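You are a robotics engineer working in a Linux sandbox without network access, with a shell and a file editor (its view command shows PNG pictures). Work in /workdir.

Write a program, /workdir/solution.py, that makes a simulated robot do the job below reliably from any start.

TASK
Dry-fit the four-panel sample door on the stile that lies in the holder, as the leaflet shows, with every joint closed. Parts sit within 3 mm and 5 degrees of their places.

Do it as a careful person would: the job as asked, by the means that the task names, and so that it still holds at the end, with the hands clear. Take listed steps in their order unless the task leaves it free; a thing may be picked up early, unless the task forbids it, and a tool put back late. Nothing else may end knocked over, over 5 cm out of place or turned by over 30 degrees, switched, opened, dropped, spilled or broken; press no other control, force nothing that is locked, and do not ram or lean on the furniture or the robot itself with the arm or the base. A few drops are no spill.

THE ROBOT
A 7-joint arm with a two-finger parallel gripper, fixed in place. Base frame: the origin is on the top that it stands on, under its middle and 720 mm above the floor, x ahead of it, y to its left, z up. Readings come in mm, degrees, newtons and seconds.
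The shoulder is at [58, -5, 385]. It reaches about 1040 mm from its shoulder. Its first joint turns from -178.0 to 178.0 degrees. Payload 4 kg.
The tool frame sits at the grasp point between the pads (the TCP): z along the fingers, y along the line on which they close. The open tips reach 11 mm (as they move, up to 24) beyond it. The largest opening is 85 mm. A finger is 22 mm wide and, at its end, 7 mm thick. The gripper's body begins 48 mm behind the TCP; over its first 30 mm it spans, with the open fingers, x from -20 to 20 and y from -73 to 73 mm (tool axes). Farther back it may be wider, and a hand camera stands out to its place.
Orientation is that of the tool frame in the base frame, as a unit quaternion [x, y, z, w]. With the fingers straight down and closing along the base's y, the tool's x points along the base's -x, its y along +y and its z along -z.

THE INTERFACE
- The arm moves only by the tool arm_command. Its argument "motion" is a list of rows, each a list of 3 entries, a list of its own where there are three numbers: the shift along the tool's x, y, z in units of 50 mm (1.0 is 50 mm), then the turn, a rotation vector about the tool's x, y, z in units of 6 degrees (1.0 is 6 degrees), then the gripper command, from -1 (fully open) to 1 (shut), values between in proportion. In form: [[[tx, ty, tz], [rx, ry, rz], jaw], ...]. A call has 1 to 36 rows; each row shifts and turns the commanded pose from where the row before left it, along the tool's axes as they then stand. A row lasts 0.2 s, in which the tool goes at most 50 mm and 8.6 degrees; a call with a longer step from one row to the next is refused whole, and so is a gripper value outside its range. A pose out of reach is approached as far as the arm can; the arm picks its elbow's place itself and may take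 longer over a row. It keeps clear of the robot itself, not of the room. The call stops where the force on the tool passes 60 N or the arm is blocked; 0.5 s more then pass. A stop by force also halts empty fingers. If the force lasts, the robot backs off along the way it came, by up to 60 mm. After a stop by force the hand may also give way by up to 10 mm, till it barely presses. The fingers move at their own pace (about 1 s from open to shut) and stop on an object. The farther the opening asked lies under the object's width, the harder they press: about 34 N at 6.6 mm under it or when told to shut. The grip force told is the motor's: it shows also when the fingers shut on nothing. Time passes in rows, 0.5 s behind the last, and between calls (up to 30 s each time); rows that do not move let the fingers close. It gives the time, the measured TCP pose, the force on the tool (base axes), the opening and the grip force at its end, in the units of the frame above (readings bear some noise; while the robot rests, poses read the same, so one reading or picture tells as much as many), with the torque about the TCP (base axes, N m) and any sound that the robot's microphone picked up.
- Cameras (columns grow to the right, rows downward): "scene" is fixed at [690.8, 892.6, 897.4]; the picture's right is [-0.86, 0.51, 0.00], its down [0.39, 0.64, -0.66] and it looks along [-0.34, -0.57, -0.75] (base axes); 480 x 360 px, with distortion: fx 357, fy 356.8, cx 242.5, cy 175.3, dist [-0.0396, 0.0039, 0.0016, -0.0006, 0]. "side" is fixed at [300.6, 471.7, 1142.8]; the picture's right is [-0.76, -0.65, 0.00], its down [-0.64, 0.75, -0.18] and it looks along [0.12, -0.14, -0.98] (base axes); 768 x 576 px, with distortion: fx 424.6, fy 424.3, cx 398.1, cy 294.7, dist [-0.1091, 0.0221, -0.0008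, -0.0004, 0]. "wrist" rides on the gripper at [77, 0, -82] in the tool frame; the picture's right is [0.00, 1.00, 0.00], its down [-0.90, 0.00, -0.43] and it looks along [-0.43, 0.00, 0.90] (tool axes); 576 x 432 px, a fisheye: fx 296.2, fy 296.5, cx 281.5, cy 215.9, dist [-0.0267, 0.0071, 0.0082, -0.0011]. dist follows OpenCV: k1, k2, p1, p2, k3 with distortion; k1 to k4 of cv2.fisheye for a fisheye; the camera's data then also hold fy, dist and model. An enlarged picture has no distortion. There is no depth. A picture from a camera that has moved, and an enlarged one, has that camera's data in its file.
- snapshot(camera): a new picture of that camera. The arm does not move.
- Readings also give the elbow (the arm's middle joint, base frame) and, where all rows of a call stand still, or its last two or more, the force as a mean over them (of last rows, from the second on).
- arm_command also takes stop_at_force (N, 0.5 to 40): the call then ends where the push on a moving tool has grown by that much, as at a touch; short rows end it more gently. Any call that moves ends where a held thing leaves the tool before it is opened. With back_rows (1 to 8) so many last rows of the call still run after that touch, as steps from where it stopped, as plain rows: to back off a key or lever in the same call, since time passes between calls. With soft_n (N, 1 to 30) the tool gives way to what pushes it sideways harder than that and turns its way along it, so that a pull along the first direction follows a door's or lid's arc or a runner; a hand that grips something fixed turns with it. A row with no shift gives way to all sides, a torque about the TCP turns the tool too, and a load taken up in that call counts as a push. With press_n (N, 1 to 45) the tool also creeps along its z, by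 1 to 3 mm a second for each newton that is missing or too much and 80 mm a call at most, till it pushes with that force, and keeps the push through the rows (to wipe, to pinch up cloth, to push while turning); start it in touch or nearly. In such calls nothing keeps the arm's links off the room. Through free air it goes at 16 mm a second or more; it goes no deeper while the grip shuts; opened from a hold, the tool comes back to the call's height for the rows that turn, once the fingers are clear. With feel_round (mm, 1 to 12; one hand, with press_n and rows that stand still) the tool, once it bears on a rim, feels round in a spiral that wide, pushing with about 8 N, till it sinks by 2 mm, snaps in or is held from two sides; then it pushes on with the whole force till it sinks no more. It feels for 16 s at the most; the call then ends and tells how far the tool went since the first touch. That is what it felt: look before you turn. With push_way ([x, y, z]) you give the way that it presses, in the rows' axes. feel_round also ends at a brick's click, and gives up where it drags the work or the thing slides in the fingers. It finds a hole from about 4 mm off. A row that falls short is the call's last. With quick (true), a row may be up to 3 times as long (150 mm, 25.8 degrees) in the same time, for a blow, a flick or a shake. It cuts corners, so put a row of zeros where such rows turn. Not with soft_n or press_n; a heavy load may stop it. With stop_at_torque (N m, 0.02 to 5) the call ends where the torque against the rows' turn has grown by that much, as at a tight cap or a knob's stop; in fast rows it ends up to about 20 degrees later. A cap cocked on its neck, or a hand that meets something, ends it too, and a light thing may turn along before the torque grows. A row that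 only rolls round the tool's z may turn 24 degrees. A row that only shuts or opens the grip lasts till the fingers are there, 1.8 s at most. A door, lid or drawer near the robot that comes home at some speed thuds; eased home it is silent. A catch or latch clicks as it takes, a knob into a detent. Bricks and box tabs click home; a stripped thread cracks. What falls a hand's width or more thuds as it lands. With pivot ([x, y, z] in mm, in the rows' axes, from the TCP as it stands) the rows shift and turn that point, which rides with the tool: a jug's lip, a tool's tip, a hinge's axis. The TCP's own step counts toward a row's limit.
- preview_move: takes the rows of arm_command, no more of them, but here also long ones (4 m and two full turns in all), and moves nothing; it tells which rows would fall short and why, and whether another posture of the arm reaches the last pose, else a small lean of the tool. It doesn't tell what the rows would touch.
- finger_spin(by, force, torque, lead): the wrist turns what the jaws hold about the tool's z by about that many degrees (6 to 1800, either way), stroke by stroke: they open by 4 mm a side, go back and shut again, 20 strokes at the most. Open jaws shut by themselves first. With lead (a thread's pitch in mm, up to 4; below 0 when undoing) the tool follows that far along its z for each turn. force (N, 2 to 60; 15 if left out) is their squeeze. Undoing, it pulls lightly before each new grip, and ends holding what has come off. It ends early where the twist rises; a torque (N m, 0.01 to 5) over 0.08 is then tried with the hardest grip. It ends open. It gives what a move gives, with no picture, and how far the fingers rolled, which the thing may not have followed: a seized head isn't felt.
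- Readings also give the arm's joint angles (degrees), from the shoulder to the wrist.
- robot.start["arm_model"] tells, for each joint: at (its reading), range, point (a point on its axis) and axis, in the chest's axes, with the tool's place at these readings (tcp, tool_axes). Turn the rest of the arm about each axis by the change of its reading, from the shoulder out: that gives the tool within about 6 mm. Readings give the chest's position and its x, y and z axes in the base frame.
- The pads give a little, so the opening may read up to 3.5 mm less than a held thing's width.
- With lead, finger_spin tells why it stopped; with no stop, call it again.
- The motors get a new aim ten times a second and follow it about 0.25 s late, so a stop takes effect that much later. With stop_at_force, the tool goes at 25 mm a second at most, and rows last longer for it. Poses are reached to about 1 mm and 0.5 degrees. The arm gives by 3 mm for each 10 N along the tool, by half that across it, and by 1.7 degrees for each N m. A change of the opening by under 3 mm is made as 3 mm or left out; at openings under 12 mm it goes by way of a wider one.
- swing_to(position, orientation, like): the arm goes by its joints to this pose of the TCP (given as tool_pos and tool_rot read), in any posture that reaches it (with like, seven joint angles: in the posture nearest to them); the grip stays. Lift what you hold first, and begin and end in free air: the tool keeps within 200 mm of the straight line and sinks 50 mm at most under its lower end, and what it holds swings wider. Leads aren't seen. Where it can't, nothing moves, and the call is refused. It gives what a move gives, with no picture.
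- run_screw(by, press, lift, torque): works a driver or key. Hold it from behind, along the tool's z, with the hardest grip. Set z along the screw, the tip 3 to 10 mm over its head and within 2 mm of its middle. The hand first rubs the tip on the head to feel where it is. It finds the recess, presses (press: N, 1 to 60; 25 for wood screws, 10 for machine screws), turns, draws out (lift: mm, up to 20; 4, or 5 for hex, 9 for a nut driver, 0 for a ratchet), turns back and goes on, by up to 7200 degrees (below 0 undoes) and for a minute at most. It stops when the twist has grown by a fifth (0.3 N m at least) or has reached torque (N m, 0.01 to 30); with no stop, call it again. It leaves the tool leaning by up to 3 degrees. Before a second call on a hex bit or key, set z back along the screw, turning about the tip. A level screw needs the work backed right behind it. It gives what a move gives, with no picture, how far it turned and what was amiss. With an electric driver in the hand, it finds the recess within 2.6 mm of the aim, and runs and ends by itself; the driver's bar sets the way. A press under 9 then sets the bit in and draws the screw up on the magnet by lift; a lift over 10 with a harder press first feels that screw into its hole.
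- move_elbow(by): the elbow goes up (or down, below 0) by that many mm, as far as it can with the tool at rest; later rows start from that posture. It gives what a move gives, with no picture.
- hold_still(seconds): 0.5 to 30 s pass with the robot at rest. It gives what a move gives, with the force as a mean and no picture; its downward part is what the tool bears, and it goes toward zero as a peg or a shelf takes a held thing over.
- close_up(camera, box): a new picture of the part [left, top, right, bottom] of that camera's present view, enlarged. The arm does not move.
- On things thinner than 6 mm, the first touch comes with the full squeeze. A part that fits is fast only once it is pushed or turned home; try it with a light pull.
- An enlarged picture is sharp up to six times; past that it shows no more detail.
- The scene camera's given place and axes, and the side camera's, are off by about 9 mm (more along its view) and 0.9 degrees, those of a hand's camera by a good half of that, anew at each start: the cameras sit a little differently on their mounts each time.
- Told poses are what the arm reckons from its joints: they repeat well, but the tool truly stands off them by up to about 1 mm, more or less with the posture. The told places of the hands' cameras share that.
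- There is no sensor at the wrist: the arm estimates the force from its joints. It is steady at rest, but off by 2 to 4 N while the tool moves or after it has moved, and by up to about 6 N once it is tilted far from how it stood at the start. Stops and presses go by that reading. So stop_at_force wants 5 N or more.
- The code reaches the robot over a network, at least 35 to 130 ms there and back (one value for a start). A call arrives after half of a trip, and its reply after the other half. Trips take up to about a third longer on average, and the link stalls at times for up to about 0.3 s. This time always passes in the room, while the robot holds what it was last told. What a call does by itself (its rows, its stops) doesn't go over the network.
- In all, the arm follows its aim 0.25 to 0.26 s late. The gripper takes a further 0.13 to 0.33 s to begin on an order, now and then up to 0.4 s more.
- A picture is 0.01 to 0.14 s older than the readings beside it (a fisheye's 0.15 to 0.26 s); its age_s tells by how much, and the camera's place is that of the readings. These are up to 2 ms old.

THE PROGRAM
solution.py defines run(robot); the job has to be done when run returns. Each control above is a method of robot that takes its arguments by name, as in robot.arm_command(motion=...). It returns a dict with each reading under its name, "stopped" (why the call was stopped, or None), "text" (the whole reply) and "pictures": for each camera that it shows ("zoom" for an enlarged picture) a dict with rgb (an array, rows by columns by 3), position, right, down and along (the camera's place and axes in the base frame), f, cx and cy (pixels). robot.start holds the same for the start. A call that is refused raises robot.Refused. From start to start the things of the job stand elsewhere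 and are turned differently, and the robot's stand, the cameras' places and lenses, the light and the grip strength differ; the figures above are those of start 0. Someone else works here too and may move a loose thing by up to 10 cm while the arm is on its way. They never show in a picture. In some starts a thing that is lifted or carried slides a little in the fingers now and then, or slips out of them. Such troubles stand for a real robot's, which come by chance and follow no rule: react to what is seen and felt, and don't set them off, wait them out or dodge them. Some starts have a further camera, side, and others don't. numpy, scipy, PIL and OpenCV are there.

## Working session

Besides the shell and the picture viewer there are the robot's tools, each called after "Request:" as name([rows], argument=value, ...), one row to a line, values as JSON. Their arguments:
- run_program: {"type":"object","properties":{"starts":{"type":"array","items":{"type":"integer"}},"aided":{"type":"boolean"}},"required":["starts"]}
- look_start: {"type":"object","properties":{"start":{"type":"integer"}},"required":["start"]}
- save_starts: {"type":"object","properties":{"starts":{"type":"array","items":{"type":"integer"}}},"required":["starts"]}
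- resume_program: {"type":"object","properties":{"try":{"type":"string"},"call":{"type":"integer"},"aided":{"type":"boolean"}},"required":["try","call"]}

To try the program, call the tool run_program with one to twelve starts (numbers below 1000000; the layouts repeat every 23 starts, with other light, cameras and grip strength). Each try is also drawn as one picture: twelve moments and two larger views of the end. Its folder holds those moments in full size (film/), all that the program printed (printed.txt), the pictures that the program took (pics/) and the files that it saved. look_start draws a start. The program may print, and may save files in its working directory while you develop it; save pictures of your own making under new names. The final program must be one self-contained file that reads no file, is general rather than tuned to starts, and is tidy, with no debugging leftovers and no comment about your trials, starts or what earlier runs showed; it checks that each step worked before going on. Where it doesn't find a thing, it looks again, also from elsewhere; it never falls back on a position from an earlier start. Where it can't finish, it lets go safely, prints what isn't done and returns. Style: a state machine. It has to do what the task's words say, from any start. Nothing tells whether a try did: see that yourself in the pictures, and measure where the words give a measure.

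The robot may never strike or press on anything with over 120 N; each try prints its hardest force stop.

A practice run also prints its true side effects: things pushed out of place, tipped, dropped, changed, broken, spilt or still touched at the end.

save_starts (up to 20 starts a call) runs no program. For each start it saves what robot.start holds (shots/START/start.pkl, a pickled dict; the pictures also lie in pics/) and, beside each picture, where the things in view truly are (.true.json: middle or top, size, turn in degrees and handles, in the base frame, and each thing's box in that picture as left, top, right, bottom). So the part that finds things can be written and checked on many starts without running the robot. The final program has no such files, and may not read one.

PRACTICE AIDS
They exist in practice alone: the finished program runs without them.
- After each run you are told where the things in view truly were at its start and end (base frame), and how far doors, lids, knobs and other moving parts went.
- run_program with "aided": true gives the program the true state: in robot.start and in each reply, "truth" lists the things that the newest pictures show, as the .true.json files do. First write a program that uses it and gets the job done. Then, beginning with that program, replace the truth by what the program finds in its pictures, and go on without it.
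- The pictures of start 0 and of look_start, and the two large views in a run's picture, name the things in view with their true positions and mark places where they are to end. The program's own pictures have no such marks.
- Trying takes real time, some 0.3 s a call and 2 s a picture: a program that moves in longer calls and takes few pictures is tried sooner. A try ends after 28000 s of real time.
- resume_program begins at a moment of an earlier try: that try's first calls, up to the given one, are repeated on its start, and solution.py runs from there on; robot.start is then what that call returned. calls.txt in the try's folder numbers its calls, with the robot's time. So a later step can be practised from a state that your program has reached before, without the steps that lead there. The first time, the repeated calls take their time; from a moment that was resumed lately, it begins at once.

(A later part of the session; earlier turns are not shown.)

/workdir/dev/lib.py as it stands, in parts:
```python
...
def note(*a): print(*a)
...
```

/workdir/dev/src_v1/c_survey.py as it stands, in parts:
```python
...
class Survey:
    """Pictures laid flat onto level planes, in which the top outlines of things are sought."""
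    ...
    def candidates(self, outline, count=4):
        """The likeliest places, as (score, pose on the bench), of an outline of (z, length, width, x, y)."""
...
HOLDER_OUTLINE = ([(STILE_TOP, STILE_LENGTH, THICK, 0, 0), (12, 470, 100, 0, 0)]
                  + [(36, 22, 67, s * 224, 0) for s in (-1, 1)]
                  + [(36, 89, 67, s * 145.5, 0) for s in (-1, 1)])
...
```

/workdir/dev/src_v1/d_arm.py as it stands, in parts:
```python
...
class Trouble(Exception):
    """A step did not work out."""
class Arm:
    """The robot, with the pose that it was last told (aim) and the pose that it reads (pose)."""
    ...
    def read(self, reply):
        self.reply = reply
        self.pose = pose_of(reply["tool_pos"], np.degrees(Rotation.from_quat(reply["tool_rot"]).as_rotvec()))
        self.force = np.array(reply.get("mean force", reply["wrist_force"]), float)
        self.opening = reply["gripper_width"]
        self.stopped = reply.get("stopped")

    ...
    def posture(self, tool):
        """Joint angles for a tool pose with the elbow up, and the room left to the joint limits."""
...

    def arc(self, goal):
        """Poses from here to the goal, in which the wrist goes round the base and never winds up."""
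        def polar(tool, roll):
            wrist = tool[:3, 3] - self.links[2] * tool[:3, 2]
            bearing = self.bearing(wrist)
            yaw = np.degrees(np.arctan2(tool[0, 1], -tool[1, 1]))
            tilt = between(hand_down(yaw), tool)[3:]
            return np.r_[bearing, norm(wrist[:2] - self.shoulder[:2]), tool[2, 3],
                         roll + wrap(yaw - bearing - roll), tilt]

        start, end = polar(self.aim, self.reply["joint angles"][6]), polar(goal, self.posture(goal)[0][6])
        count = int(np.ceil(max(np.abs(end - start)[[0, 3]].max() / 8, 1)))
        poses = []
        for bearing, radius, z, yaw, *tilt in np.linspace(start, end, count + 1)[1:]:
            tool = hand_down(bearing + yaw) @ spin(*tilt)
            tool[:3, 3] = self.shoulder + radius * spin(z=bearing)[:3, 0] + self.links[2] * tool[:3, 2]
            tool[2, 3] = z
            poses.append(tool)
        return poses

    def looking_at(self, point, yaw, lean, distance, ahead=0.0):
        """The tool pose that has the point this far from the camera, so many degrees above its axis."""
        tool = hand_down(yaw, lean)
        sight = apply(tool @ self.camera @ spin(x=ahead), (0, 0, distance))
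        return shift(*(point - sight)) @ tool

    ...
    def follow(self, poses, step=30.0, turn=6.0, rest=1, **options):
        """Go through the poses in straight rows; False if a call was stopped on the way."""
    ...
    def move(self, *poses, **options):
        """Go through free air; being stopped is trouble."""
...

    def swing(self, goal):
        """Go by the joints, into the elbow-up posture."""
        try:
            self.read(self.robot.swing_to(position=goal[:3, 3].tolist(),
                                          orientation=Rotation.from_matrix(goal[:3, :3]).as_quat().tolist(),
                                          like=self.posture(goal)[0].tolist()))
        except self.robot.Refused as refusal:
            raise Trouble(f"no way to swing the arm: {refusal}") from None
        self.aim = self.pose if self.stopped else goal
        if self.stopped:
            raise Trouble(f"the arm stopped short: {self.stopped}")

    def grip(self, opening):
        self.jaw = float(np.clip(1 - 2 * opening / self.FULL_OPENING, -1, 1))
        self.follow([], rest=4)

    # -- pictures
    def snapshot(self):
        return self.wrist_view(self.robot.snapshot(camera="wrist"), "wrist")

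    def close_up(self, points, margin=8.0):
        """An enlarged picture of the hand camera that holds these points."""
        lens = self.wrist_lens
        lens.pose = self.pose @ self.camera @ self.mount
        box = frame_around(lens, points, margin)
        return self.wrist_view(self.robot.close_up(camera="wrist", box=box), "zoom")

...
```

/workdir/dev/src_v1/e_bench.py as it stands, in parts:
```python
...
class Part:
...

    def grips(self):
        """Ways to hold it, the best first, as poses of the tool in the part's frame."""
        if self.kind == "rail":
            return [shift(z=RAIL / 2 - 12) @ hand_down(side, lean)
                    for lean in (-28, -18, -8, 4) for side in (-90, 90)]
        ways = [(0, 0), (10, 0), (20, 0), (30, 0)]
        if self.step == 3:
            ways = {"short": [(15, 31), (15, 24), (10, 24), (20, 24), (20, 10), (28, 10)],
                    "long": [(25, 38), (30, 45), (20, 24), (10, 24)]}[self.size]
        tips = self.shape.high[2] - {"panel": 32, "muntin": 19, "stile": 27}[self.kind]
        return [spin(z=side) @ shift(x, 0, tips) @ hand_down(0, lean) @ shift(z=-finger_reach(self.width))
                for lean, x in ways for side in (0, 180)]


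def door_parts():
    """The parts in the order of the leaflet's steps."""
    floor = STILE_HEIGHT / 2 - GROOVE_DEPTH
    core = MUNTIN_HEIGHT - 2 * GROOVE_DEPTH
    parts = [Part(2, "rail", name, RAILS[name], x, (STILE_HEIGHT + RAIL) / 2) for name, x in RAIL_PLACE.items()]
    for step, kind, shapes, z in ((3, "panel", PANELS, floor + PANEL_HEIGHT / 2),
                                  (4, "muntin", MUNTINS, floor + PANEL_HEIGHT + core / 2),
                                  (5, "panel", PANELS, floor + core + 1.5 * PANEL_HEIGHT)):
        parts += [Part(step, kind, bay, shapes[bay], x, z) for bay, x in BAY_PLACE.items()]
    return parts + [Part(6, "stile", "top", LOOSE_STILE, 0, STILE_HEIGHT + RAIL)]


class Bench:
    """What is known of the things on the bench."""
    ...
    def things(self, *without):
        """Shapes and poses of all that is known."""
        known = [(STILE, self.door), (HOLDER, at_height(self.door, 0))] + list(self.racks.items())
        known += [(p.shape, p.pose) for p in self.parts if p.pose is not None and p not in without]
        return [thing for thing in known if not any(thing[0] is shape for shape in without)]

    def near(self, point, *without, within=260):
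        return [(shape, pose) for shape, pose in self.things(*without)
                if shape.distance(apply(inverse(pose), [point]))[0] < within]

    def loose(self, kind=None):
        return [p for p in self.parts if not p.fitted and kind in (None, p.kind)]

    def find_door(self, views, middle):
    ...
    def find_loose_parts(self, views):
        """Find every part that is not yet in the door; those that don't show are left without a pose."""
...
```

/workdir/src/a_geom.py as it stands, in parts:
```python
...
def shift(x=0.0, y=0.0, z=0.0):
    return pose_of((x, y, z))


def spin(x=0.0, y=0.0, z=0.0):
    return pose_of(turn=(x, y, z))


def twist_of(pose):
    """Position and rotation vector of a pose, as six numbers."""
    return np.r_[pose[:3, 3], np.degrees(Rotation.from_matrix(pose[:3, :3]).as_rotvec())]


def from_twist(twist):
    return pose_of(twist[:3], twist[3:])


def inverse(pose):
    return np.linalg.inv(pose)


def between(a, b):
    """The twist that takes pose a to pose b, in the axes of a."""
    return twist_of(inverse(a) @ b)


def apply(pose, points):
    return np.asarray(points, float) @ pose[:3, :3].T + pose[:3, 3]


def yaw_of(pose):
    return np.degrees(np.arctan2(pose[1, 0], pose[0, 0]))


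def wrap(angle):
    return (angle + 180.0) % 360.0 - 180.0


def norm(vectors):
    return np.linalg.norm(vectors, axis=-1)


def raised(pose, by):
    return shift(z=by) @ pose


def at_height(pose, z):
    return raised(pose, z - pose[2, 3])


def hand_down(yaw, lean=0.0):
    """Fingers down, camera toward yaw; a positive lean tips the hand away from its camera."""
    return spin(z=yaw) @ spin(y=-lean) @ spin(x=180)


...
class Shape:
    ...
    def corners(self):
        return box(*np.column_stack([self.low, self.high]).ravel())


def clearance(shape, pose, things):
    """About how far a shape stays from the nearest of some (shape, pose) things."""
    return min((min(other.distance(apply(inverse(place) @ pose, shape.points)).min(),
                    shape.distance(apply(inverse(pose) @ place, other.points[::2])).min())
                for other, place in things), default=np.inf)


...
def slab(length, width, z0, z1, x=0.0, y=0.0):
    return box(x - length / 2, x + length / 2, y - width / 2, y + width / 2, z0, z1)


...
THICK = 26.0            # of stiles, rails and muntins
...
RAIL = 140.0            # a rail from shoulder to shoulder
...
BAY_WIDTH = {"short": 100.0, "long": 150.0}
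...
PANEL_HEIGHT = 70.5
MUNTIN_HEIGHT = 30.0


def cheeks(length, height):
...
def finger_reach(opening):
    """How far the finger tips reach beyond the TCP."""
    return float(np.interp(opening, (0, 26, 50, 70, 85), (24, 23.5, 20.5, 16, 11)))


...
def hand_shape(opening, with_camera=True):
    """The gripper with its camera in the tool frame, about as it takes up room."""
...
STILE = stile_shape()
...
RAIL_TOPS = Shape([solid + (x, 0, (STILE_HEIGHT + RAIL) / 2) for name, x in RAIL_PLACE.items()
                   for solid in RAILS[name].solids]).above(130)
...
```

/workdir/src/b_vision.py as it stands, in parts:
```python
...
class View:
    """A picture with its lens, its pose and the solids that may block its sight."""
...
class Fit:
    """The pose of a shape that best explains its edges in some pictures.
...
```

```bash
cd /workdir; python3 - <<'EOF'
p='src/d_arm.py'; s=open(p).read()
a=s.index('    def arc(self'); b=s.index('    def looking_at')
s=s[:a]+'''    def way_to(self, goal):
        """Poses from here to the goal, in which the wrist keeps off the base and never winds up."""
        def describe(tool, roll):
            wrist = (tool[:3, 3] - self.links[2] * tool[:3, 2] - self.shoulder)[:2]
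            yaw = np.degrees(np.arctan2(tool[0, 1], -tool[1, 1]))
            roll += wrap(yaw - self.bearing(wrist + self.shoulder[:2]) - roll)
            return np.r_[wrist, tool[2, 3], roll, between(hand_down(yaw), tool)[3:]]

        start = describe(self.aim, self.reply["joint angles"][6])
        end = describe(goal, self.posture(goal)[0][6])
        nearest = min(norm(start[:2]), norm(end[:2]), 260)
        count = int(np.ceil(max(norm((end - start)[:2]) / 45, abs(end - start)[3] / 12, 1)))
        poses = []
        for x, y, z, roll, *tilt in np.linspace(start, end, count + 1)[1:]:
            bearing, radius = np.degrees(np.arctan2(y, x)), max(np.hypot(x, y), nearest)
            tool = hand_down(bearing + roll) @ spin(*tilt)
            tool[:3, 3] = self.shoulder + radius * spin(z=bearing)[:3, 0] + self.links[2] * tool[:3, 2]
            poses.append(at_height(tool, z))
        return poses

'''+s[b:]
a=s.index('    def swing(self'); b=s.index('    def grip(self')
s=s[:a]+s[b:]
s=s.replace('''    def grip(self, opening):
        self.jaw = float(np.clip(1 - 2 * opening / self.FULL_OPENING, -1, 1))
        self.follow([], rest=4)
''','''    def set_jaw(self, opening):
        """The opening that the fingers take during the next move."""
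        self.jaw = float(np.clip(1 - 2 * opening / self.FULL_OPENING, -1, 1))

    def grip(self, opening):
        self.set_jaw(opening)
        self.follow([], rest=4)
''')
open(p,'w').write(s)

p='src/e_bench.py'; s=open(p).read()
a=s.index('    def grips(self'); b=s.index('def door_parts')
s=s[:a]+'''    def grips(self):
        """Ways to hold it for fitting, as (cost, pose of the tool in the part's frame)."""
        if self.kind == "rail":
            return [((lean + 28) / 5, shift(z=RAIL / 2 - 12) @ hand_down(side, lean))
                    for lean in (-28, -18, -8, 4) for side in (-90, 90)]
        half = self.shape.high[0]
        tips = self.shape.high[2] - {"panel": 32, "muntin": 21, "stile": 27}[self.kind]
        grips = []
        for lean, x in itertools.product((0, 10, 15, 20, 25, 30, -12), (0, 15, 24, 31, 38, 45)):
            if x <= (0 if self.kind == "stile" else half - 24):
                grip = shift(x, 0, tips) @ hand_down(0, lean) @ shift(z=-finger_reach(self.width))
                end_hidden = apply(grip, HAND_CAMERA)[0] < half + 8
                cost = abs(lean) / 8 + x / 20 + 3 * end_hidden
                grips += [(cost, grip), (cost, spin(z=180) @ grip)]
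        return grips


'''+s[b:]
s=s.replace('''    def near(self, point, *without, within=260):
        return [(shape, pose) for shape, pose in self.things(*without)
                if shape.distance(apply(inverse(pose), [point]))[0] < within]
''','''    def near(self, point, *without, within=260):
        return [(shape, pose) for shape, pose in self.things(*without)
                if shape.distance(apply(inverse(pose), [point]))[0] < within]

    def rails(self):
        return [part for part in self.parts if part.kind == "rail"]
''')
open(p,'w').write(s)

p='src/a_geom.py'; s=open(p).read()
s=s.replace('''MUNTIN_HEIGHT = 30.0
''','''MUNTIN_HEIGHT = 30.0
HAND_CAMERA = (77.0, 0.0, -82.0)
''')
open(p,'w').write(s)
EOF
cat > src/f_plan.py <<'EOF'


# ----------------------------------------------------------------------------
# Planning a grip
# ----------------------------------------------------------------------------

# grip: the tool in the part's frame; aside: how far off centre the open hand
# comes down; target: the part's pose at the end; short: how far above it the
# hand has to let go.
Plan = collections.namedtuple("Plan", "grip opening aside target short")


def hand_room(arm, tool, opening, things):
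    """The joints' room for a hand that comes down to this pose, or nothing if it would hit a thing."""
    hand = hand_shape(round(opening))
    room = arm.room(tool, raised(tool, 70))
    if room < 2 or apply(tool, np.vstack(hand.solids))[:, 2].min() < 1:
        return 0.0
    return room * (clearance(hand, tool, things) > 3)


def plan_fitting(arm, bench, part):
    """The best way to take a part from where it is straight to its seat, if there is one."""
    seat = bench.door @ part.seat
    by_pick, by_seat = bench.near(part.pose[:3, 3], part), bench.near(seat[:3, 3], part)
    loose = part.width + (24 if part.kind == "rail" else 16)
    best, plan = np.inf, None
    for cost, grip in sorted(part.grips(), key=lambda option: option[0]):
        if cost >= best or arm.room(at_height(part.pose @ grip, 400)) < 2:
            continue
        for aside in (0, 5, -5, 10, -10) if part.kind == "stile" else (0,):
            opening = min(loose + 2 * abs(aside), Arm.FULL_OPENING)
            pick_room = hand_room(arm, part.pose @ grip @ shift(y=aside), opening, by_pick)
            if pick_room:
                break
        for target in (seat, seat @ spin(z=180))[:(1 + part.reversible) * bool(pick_room)]:
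            for short in range(0, 40, 3) if part.step in (3, 4) else (0,):
                if cost + short >= best:
                    break
                room = min(pick_room, hand_room(arm, raised(target, short) @ grip, min(loose, opening), by_seat))
                if room:
                    total = cost + short + 0.4 * max(20 - room, 0)
                    if total < best:
                        best, plan = total, Plan(grip, opening, aside, target, short)
                    break
    return plan
EOF
git mv 2>/dev/null; mv src/f_job.py dev/f_job_v1.py
cat > src/h_job.py <<'EOF'


# ----------------------------------------------------------------------------
# The job
# ----------------------------------------------------------------------------

State = enum.Enum("State", "FIND_DOOR CALIBRATE SURVEY CHOOSE APPROACH GRASP CARRY ALIGN ENTER LOWER "
                           "RELEASE INSPECT PRESS RECOVER GIVE_UP CLEAR END")


class Job:
    """The state machine: each state is the method of that name and returns the next state."""

    CLEAR_HEIGHT = 245.0
    HOVER = 22.0
    TOUCH = 10.0
    BEARING = 7.0
    CORNER_LEAD = 6.0
    ACROSS = (0, 0, 0.9, -0.9, 0, 1.7, -1.7)
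    ALONG = (0, 1.6, -1.6, 3.2, -3.2, 0, 4.8, -4.8)
    MOST_TRIES = 12

    def __init__(self, robot):
        self.robot = robot
        self.arm = Arm(robot)
        self.bench = Bench()
        self.part = self.plan = self.held = None
        self.tries = collections.Counter()

    def run(self):
        state = State.FIND_DOOR
        while state is not State.END:
            note("==", state.name, self.part.name if self.part else "", self.arm.reply["t"])
            self.tries[state, self.part] += 1
            if self.tries[state, self.part] > self.MOST_TRIES:
                print("too many")
                return
            try:
                state = getattr(self, state.name.lower())()
            except Trouble as trouble:
                print("trouble", trouble)
                return

    # -- getting about and looking

    def travel(self, goal, **options):
        """Go up, over everything on the bench and down to the goal."""
        def high(tool):
            lowest = apply(tool, np.vstack(hand_shape(round(self.arm.opening)).solids))[:, 2].min()
            if self.held is not None:
                lowest = min(lowest, apply(tool @ self.held, self.part.shape.corners())[:, 2].min())
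            return raised(tool, max(0.0, self.CLEAR_HEIGHT - lowest))

        if high(self.arm.aim)[2, 3] > self.arm.aim[2, 3] + 1:
            self.arm.move(high(self.arm.aim), rest=0)
        self.arm.move(*self.arm.way_to(high(goal)), goal, **options)

    def overlook(self, point):
        """A picture of the bench round a point, from high up."""
        arm, yaw = self.arm, self.arm.bearing(point)
        middle = np.r_[point[:2], 0] + 40 * spin(z=yaw)[:3, 0]
        self.travel(max((arm.looking_at(middle, yaw, lean, 500, 25 - lean) for lean in (12, 20, 28)),
                        key=lambda tool: min(arm.room(tool), 10)), step=45)
        return arm.snapshot()

    def measure(self, views, shape, guess, spread, *without, pivot=(0, 0, 0)):
        """Fit a shape among the other things."""
        others = self.bench.near(apply(guess, pivot), shape if shape is STILE else None, *without)
        fit = Fit(views, shape, guess, spread, others, pivot)
        note("   fit", between(guess, fit.pose).round(2), "sup", fit.support.round(2), "seen", fit.seen.round(),
             "score", round(fit.score, 2), fit=fit)
        return fit

    # -- finding things

    def find_door(self):
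        fixed = [View(picture) for name, picture in self.robot.start["pictures"].items() if name == "scene"]
        for _, holder in Survey(fixed).candidates(HOLDER_OUTLINE, 3):
            views = [self.overlook(apply(holder, (x, 0, 0))) for x in (-120, 120)]
            if self.bench.find_door(views, holder[:3, 3]):
                return State.CALIBRATE
        raise Trouble("the holder was not found")

    def calibrate(self):
        arm, bench = self.arm, self.bench
        sightings = []
        for x, turn, lean, distance in ((180, -80, 10, 230), (180, 0, 25, 420), (180, 80, 10, 330),
                                        (-170, 80, 10, 330), (-170, 0, -15, 420), (-170, -80, 10, 330)):
            point = apply(bench.door, (x, 0, 20))
            yaw = arm.bearing(point) + turn
            self.travel(max((arm.looking_at(point, yaw, lean + extra, distance) for extra in (0, -12, 12, -24)),
                            key=lambda tool: min(arm.room(tool), 8)), step=45)
            view = arm.close_up(apply(bench.door, slab(120, 30, 0, 20, x)))
            fit = self.measure([view], STILE, bench.door, (5, 5, 5, 0.8, 0.8, 0.8), pivot=(x, 0, 20))
            if fit.score > 0.6:
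                sightings.append((view, fit))
        arm.mount, bench.door, worst = calibrate(sightings, bench.door)
        note("mount", twist_of(arm.mount).round(2), "door", twist_of(bench.door).round(2), worst)
        return State.SURVEY

    def survey(self):
        views = [self.overlook(apply(self.bench.door, (x, -40, 0))) for x in (-380, -170, 0, 170, 380)]
        self.bench.find_loose_parts(views)
        note([(p.name, None if p.pose is None else twist_of(p.pose).round(1).tolist()) for p in self.bench.parts])
        return State.CHOOSE

    def choose(self):
        loose = self.bench.loose()
        if not loose:
            return State.CLEAR
        due = [part for part in loose if part.step == loose[0].step]
        if any(part.pose is None for part in due):
            return State.SURVEY
        self.part = max(due, key=lambda part: norm(part.pose[:2, 3]) if part.kind == "rail" else 0)
        return State.APPROACH

    # -- picking up

    def approach(self):
        part, arm = self.part, self.arm
        self.plan = plan = plan_fitting(arm, self.bench, part)
        if plan is None:
            raise Trouble("no grip is within reach")
        note("plan", twist_of(plan.grip).round(), plan[1:3], plan.short)
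        arm.set_jaw(plan.opening)
        above = raised(part.pose @ plan.grip, {"rail": 75, "stile": 335}.get(part.kind, 150))
        if part.kind != "rail":
            above = shift(*(0.7 * (part.pose[:3, 3] - apply(above, HAND_CAMERA))[:2])) @ above
        self.travel(above)
        view = arm.close_up(apply(part.pose, part.shape.corners()), 14)
        fit = self.measure([view], part.shape, part.pose, (3, 3, 1.5, 0.7, 0.3, 1.5), part)
        if fit.score < 0.6:
            return State.SURVEY
        part.pose = fit.pose
        return State.GRASP

    def grasp(self):
        part, arm, plan = self.part, self.arm, self.plan
        tool = part.pose @ plan.grip @ shift(y=plan.aside)
        arm.move(at_height(tool, arm.aim[2, 3]), raised(tool, 60))
        view = arm.close_up(apply(part.pose, part.shape.corners()))
        fit = self.measure([view], part.shape, part.pose, (1, 1, 0.7, 0.3, 0.2, 0.5), part)
        if fit.score < 0.6:
            return State.SURVEY
        part.pose = fit.pose
        tool = part.pose @ plan.grip @ shift(y=plan.aside)
        arm.move(raised(tool, 50), tool, step=10, stop_at_force=self.TOUCH)
        arm.grip(0)
        note("opening", arm.opening, "force", arm.force, "off", between(tool, arm.pose).round(2))
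        if not part.width - 4.5 < arm.opening < part.width + 2:
            raise Trouble("the grip missed")
        self.held = shift(y=plan.aside) @ inverse(arm.pose) @ part.pose
        self.look_in_hand(0.3)
        arm.move(raised(arm.aim, 35), step=5, stop_at_force=20)
        return State.CARRY

    def look_in_hand(self, slide=1.0):
        """Find how the part sits in the fingers; tells how it has moved in them."""
        part, arm = self.part, self.arm
        view = arm.close_up(apply(arm.pose @ self.held, part.shape.corners()), 14)
        tool = view.told @ inverse(arm.camera)
        spread = np.array([1.2, 2, 4, 2.5, 0.6, 0.5] if part.kind == "rail" else [2, 1.2, 4, 0.8, 2.5, 0.4])
        spread = np.minimum(spread, np.maximum(slide * spread, (1.2, 1.2, 0.8, 0.8, 0.4, 0.4)))
        fit = self.measure([view], part.shape, tool @ self.held, spread, part, pivot=self.plan.grip[:3, 3])
        part.pose, self.held = fit.pose, inverse(tool) @ fit.pose
        note("   in hand", twist_of(self.plan.grip @ self.held).round(2))
        return between(fit.guess, fit.pose)

    def hover(self):
        """The tool pose that holds the part a little above the first opening."""
        return raised(self.plan.target, self.part.gates[0] + self.HOVER) @ inverse(self.held)

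    def carry(self):
        self.travel(self.hover())
        return State.ALIGN

    # -- fitting

    def sight_door(self):
        """The door's pose as the edges by the seat give it, seen by the hand as it is now turned."""
        part, arm, bench = self.part, self.arm, self.bench
        if part.kind == "rail":
            x = part.seat[0, 3]
            view = arm.close_up(apply(bench.door, slab(part.width + 50, THICK, 10, 30, x)))
            return self.measure([view], STILE, bench.door, (1.5, 1.5, 0.5, 0.1, 0.05, 0.1), pivot=(x, 0, 20))
        views, hover = [], self.hover()
        camera = hover @ arm.camera @ arm.mount
        rails = sorted(bench.rails(), key=lambda rail: norm(rail.pose[:2, 3] - camera[:2, 3]))
        if part.kind != "stile":
            rails = [min((r for r in rails if abs(r.seat[0, 3] - part.seat[0, 3]) < 120),
                         key=lambda rail: -(rail.pose[:3, 3] - hover[:3, 3]) @ hover[:3, 0])]
        for rail in rails:
            if part.kind == "stile":
                top = apply(rail.pose, (0, 0, 80))
                rays = [camera[:3, :3] @ (side * 0.4, -0.12, 1) for side in (-1, 1)]
                tools = [shift(*(top - camera[:3, 3] - ray * (top[2] - camera[2, 3]) / ray[2])) @ hover
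                         for ray in rays]
                arm.move(max(tools, key=lambda tool: min(arm.room(tool), 10)), rest=2)
            views.append(arm.close_up(apply(rail.pose, slab(rail.width, THICK, 50, 94))))
            views[-1].blockers.append((part.shape, arm.pose @ self.held, 0.6))
        x = np.mean([rail.seat[0, 3] for rail in rails])
        spread = (1.5, 1.5, 0.7, 0.1, 0.05, 0.3 if part.kind == "stile" else 0.03)
        return self.measure(views, RAIL_TOPS, bench.door, spread, part, *bench.rails(), pivot=(x, 0, 170))

    def align(self):
        part, arm = self.part, self.arm
        self.look_in_hand()
        fit = self.sight_door()
        if fit.score < 0.5:
            raise Trouble("the seat does not show")
        self.target = fit.pose @ inverse(self.bench.door) @ self.plan.target
        self.foot = shift(z=part.shape.low[2])
        self.trim = np.zeros(6)
        self.aside = np.array([self.ALONG[self.tries["along", part] % len(self.ALONG)],
                               self.ACROSS[self.tries["across", part] % len(self.ACROSS)]])
        self.tilt = 0.0 if part.kind in ("rail", "stile") else np.degrees(self.CORNER_LEAD / (BAY_WIDTH[part.size] + 6))
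        if part.kind == "stile":
            arm.move(self.hover())
        slack = np.array([0.5, 1.5, 1]) * np.r_[1, [min(np.degrees(0.35 / part.shape.high[0]), 0.4)] * 2]
        for count in range(14):
            error = self.steer(0, part.gates[0] + 12, (0.5,) * 6)
            if (np.abs(error[3:]) < slack * (1 + count / 14)).all():
                self.trim[3:] = self.last_trim[3:]
                break
        note("   square", count, error.round(2))
        return State.ENTER

    def misfit(self):
        """The twist from the target to the held part, taken at its foot."""
        return between(self.target @ self.foot, self.arm.pose @ self.held @ self.foot)

    def steer(self, x, height, gain=(0.5, 0.5, 0.3, 0, 0, 0), **options):
        """Take the part's foot to a place over the target, and learn by how much the arm misses."""
        goal = np.r_[self.aside + (x, 0), height, 0, self.tilt, 0]
        tool = self.target @ self.foot @ from_twist(goal + self.trim) @ inverse(self.held @ self.foot)
        self.arm.follow([tool], step=6, turn=1.5, rest=2, **options)
        if self.arm.opening < self.part.width - 4.5:
            raise Trouble("the part slipped out")
        error = goal - self.misfit()
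        self.last_trim, self.trim = self.trim, np.clip(self.trim + np.multiply(gain, error), -1.2, 1.2)
        note("      steer", goal[:3].round(1), error.round(2), self.arm.force.round(1))
        return error

    def pass_gate(self, x, gate):
        """Line the part up just over an opening and ease it in; False if it comes to bear on something."""
        height = min(self.misfit()[2], gate + 7)
        for count in range(8):
            height = max(height - 2.5, min(height, gate + 2.4) - 0.15)
            error = self.steer(x, height)
            if height < gate + 2.6 and norm(error[:2]) < 0.3 + 0.04 * count:
                break
        self.trim[:2] = self.last_trim[:2]
        for height in (gate - 0.8, gate - 3.6):
            self.steer(x, height, (0.3, 0.3, 0, 0, 0, 0))
        return self.arm.force[2] - self.free < self.BEARING

    def enter(self):
        part = self.part
        first, last, lead = part.gates[0], part.gates[-1], self.CORNER_LEAD / 2
        self.steer(0, first + 8)
        self.free = self.arm.force[2]
        if part.kind in ("rail", "stile"):
            entered = self.pass_gate(0, first) and self.pass_gate(0, last)
        else:
            self.steer(0, first - 8, stop_at_force=self.TOUCH)
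            shoulder = part.gates[1]
            entered = (not self.arm.stopped and self.pass_gate(-2.0, shoulder + lead)
                       and self.pass_gate(1.3, shoulder - lead))
            if entered and last < shoulder:
                self.steer(0, last - 2, stop_at_force=self.TOUCH)
                self.steer(0, last - 6, stop_at_force=self.TOUCH)
        if entered and not self.arm.stopped:
            self.tilt = 0.0
            self.steer(0, last - 7, (0.3, 0.3, 0, 0, 0, 0), stop_at_force=self.TOUCH)
            entered = not self.arm.stopped and self.arm.force[2] - self.free < self.BEARING + 2
            if entered and (part.kind == "rail" or abs(self.look_in_hand()[4]) < self.most_turn()):
                return State.LOWER
        height = self.misfit()[2]
        note("BLOCKED at", self.misfit().round(2), self.arm.force, self.free)
        self.tries["along" if part.kind in ("rail", "stile") and height < first - 5 else "across", part] += 1
        self.arm.follow([raised(self.arm.aim, first + self.HOVER - height)], step=4)
        return State.ALIGN

    def most_turn(self):
        return np.degrees(2.0 / self.part.shape.high[0])

    def lower(self):
        short = self.plan.short
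        self.aside = self.aside * (self.part.kind in ("rail", "stile"))
        for height in np.r_[np.arange(self.misfit()[2] - 30, short + 8, -30), short or -3.5]:
            self.steer(0, height, (0.3, 0.3, 0, 0, 0, 0), stop_at_force=12)
            if self.arm.stopped:
                break
        note("seated at", self.misfit().round(2), self.arm.force, self.arm.stopped)
        return State.RELEASE

    def release(self):
        part, arm = self.part, self.arm
        arm.move(raised(arm.pose, 0.0), rest=0)
        arm.grip(min(self.plan.opening, part.width + 16))
        self.held, part.fitted, part.pose = None, True, self.bench.door @ part.seat
        arm.move(raised(arm.aim, 60), step=10)
        return State.INSPECT

    def inspect(self):
        part, arm, bench = self.part, self.arm, self.bench
        seat = bench.door @ part.seat
        yaw = yaw_of(seat) - 90
        self.travel(max((arm.looking_at(seat[:3, 3], yaw + side, lean, 330, 10)
                         for lean in (-30, -20) for side in (0, 180)), key=lambda tool: min(arm.room(tool), 10)))
        view = arm.close_up(apply(seat, part.shape.corners()), 14)
        fit = self.measure([view], part.shape, seat, (1, 0.5, 4, 0.4, 1, 0.3), part)
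        return State.CHOOSE

    def clear(self):
        self.travel(raised(self.arm.aim, 60))
        return State.END


def run(robot):
    Job(robot).run()
EOF
sed -i 's/arm.move(raised(arm.pose, 0.0), rest=0)\n//' src/h_job.py
python3 - <<'EOF'
p='/workdir/src/h_job.py'; s=open(p).read()
s=s.replace("        arm.move(raised(arm.pose, 0.0), rest=0)\n","        arm.follow([at_height(arm.aim, arm.pose[2, 3])], rest=0)\n")
open(p,'w').write(s)
EOF
sh build.sh && echo ok
```

```text
ok
```

Request:
run_program(starts=[1])

```text
start 1: the program ran to its end; ended at 649 s after 407 calls; force stops 0; side effects: none; picture: runs/016_start1/film.png
truly, at the start (base frame, mm): door stile middle [369.0, 289.0, 20.0], turned 91.0 degrees; wide door rail middle [181.0, -120.0, 104.0], turned 118.0 degrees; lock rail middle [357.0, -25.0, 104.0], turned 118.0 degrees; narrow door rail middle [269.0, -72.0, 104.0], turned 118.0 degrees; short raised panel middle [363.0, 677.0, 47.0], turned 113.0 degrees; short raised panel middle [253.0, 629.0, 47.0], turned 113.0 degrees; short muntin middle [423.0, 445.0, 15.0], turned 96.0 degrees; long raised panel middle [308.0, 653.0, 47.0], turned 113.0 degrees; long raised panel middle [198.0, 606.0, 47.0], turned 113.0 degrees; long muntin middle [431.0, 228.0, 15.0], turned 89.0 degrees; door stile middle [265.0, 270.0, 32.0], turned 90.0 degrees; leaflet middle [-27.0, 541.0, 133.0], turned 93.0 degrees; panel stand middle [280.0, 641.0, 10.0], turned 113.0 degrees
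truly, at the end (base frame, mm): door stile middle [265.0, 270.0, 212.0], turned 90.0 degrees; wide door rail middle [265.0, 101.0, 122.0], turned 90.0 degrees; lock rail middle [265.0, 256.0, 122.0], turned 90.0 degrees; narrow door rail middle [265.0, 451.0, 122.0], turned 90.0 degrees; short raised panel middle [265.0, 180.0, 164.0], turned -90.0 degrees; short raised panel middle [265.0, 181.0, 79.0], turned -90.0 degrees; short muntin middle [265.0, 180.0, 122.0], turned -90.0 degrees; long raised panel middle [265.0, 356.0, 164.0], turned 90.0 degrees; long raised panel middle [265.0, 356.0, 79.0], turned 90.0 degrees; long muntin middle [265.0, 356.0, 122.0], turned 90.0 degrees; door stile middle [265.0, 271.0, 32.0], turned 90.0 degrees
.06]
== CARRY top stile (step 6) 600.0
== ALIGN top stile (step 6) 604.3
   fit [ 0.06  0.02  0.05 -0.   -0.2   0.03] sup [1. 1. 1. 1. 1. 1.] seen [ 0. 20. 20. 20. 12. 12.] score 1.0 #72
   in hand [-0.22 -1.34 -0.34 -0.08 -0.53 -0.03]
   fit [ 0.92 -0.39 -0.63  0.26 -0.06  0.01] sup [0.74 0.7  0.73 0.7  0.76 0.73] seen [ 93. 159. 100. 138.  53.  89.] score 0.72 #73
      steer [ 0.  0. 36.] [ 0.19  0.02  0.06  0.28 -0.26 -0.11] [ 1.4 -1.6  1. ]
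      steer [ 0.  0. 36.] [ 0.14  0.17  0.67 -0.13 -0.02 -0.1 ] [ 0.6 -1.3  1.1]
      steer [ 0.  0. 36.] [ 0.14  0.16  0.17 -0.13 -0.02 -0.1 ] [ 0.6 -1.2  1. ]
   square 2 [ 0.14  0.16  0.17 -0.13 -0.02 -0.1 ]
== ENTER top stile (step 6) 617.8
      steer [ 0.  0. 32.] [-0.06  0.08 -0.23 -0.13 -0.02 -0.1 ] [ 0.7 -0.8  0.3]
      steer [ 0.   0.  28.5] [ 0.04  0.1  -0.03 -0.13 -0.02 -0.1 ] [ 0.6 -0.6 -0.2]
      steer [ 0.   0.  26.2] [ 0.05  0.11  0.12 -0.13 -0.02 -0.1 ] [ 1.5 -1.6  0.1]
      steer [ 0.   0.  23.2] [-0.2   0.07 -0.12 -0.21  0.06  0.06] [ 2.3 -1.   1.2]
      steer [ 0.   0.  20.4] [-0.15  0.24 -0.33 -0.13 -0.02 -0.1 ] [ 1.2 -0.1  1.2]
      steer [ 0.   0.  18.2] [ 0.5  -0.1   0.23 -0.21  0.06 -0.1 ] [ 1.2 -0.6  0.1]
      steer [ 0.   0.  18.1] [-0.35  0.15 -0.23 -0.13 -0.02 -0.1 ] [ 0.4 -1.1 -0.1]
      steer [ 0.  0. 18.] [-0.24  0.45  0.12 -0.13 -0.02 -0.1 ] [-0.2 -1.3  0.9]
      steer [ 0.   0.  17.8] [-0.24  0.45 -0.03 -0.13 -0.02 -0.1 ] [-0.3 -1.3  1. ]
      steer [ 0.   0.  17.7] [ 0.36 -0.95  0.53 -0.13 -0.02 -0.1 ] [ 1.3 -0.6  0. ]
      steer [ 0.   0.  17.5] [-0.14 -0.05  0.18 -0.13 -0.02 -0.1 ] [ 1.4 -1.3 -0. ]
      steer [ 0.   0.  15.2] [-0.24 -0.24 -0.52 -0.13 -0.02 -0.1 ] [ 1.2 -0.9  0.4]
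      steer [ 0.   0.  12.4] [-0.24 -0.23 -0.42 -0.13 -0.02 -0.1 ] [ 0.4 -1.3  1.4]
      steer [0. 0. 9.] [-0.14 -0.21 -0.32 -0.13 -0.02 -0.1 ] [ 1.2 -1.4  0.5]
   fit [ 0.02  0.01  0.03 -0.   -0.06  0.01] sup [0.82 0.87 0.87 0.87 0.99 0.99] seen [ 0. 23. 23. 23. 12. 12.] score 0.9 #74
   in hand [-0.2  -1.32 -0.32 -0.08 -0.6  -0.02]
== LOWER top stile (step 6) 633.7
      steer [ 0.   0.  -3.5] [-0.17  0.72 -4.06  0.03  0.21 -0.03] [-0.7 -2.7  9.9]
seated at [ 0.17 -0.72  0.56 -0.03 -0.21  0.03] [-0.7  -2.68  9.86] None
== RELEASE top stile (step 6) 635.4
== INSPECT top stile (step 6) 640.3
   fit [ 0.31 -0.43 -0.4  -0.14  0.07 -0.04] sup [0.91 0.98 1.   0.99 1.   0.96] seen [ 55. 313. 386. 125. 152. 134.] score 0.99 #75
== CHOOSE top stile (step 6) 646.1
== CLEAR top stile (step 6) 646.1
```

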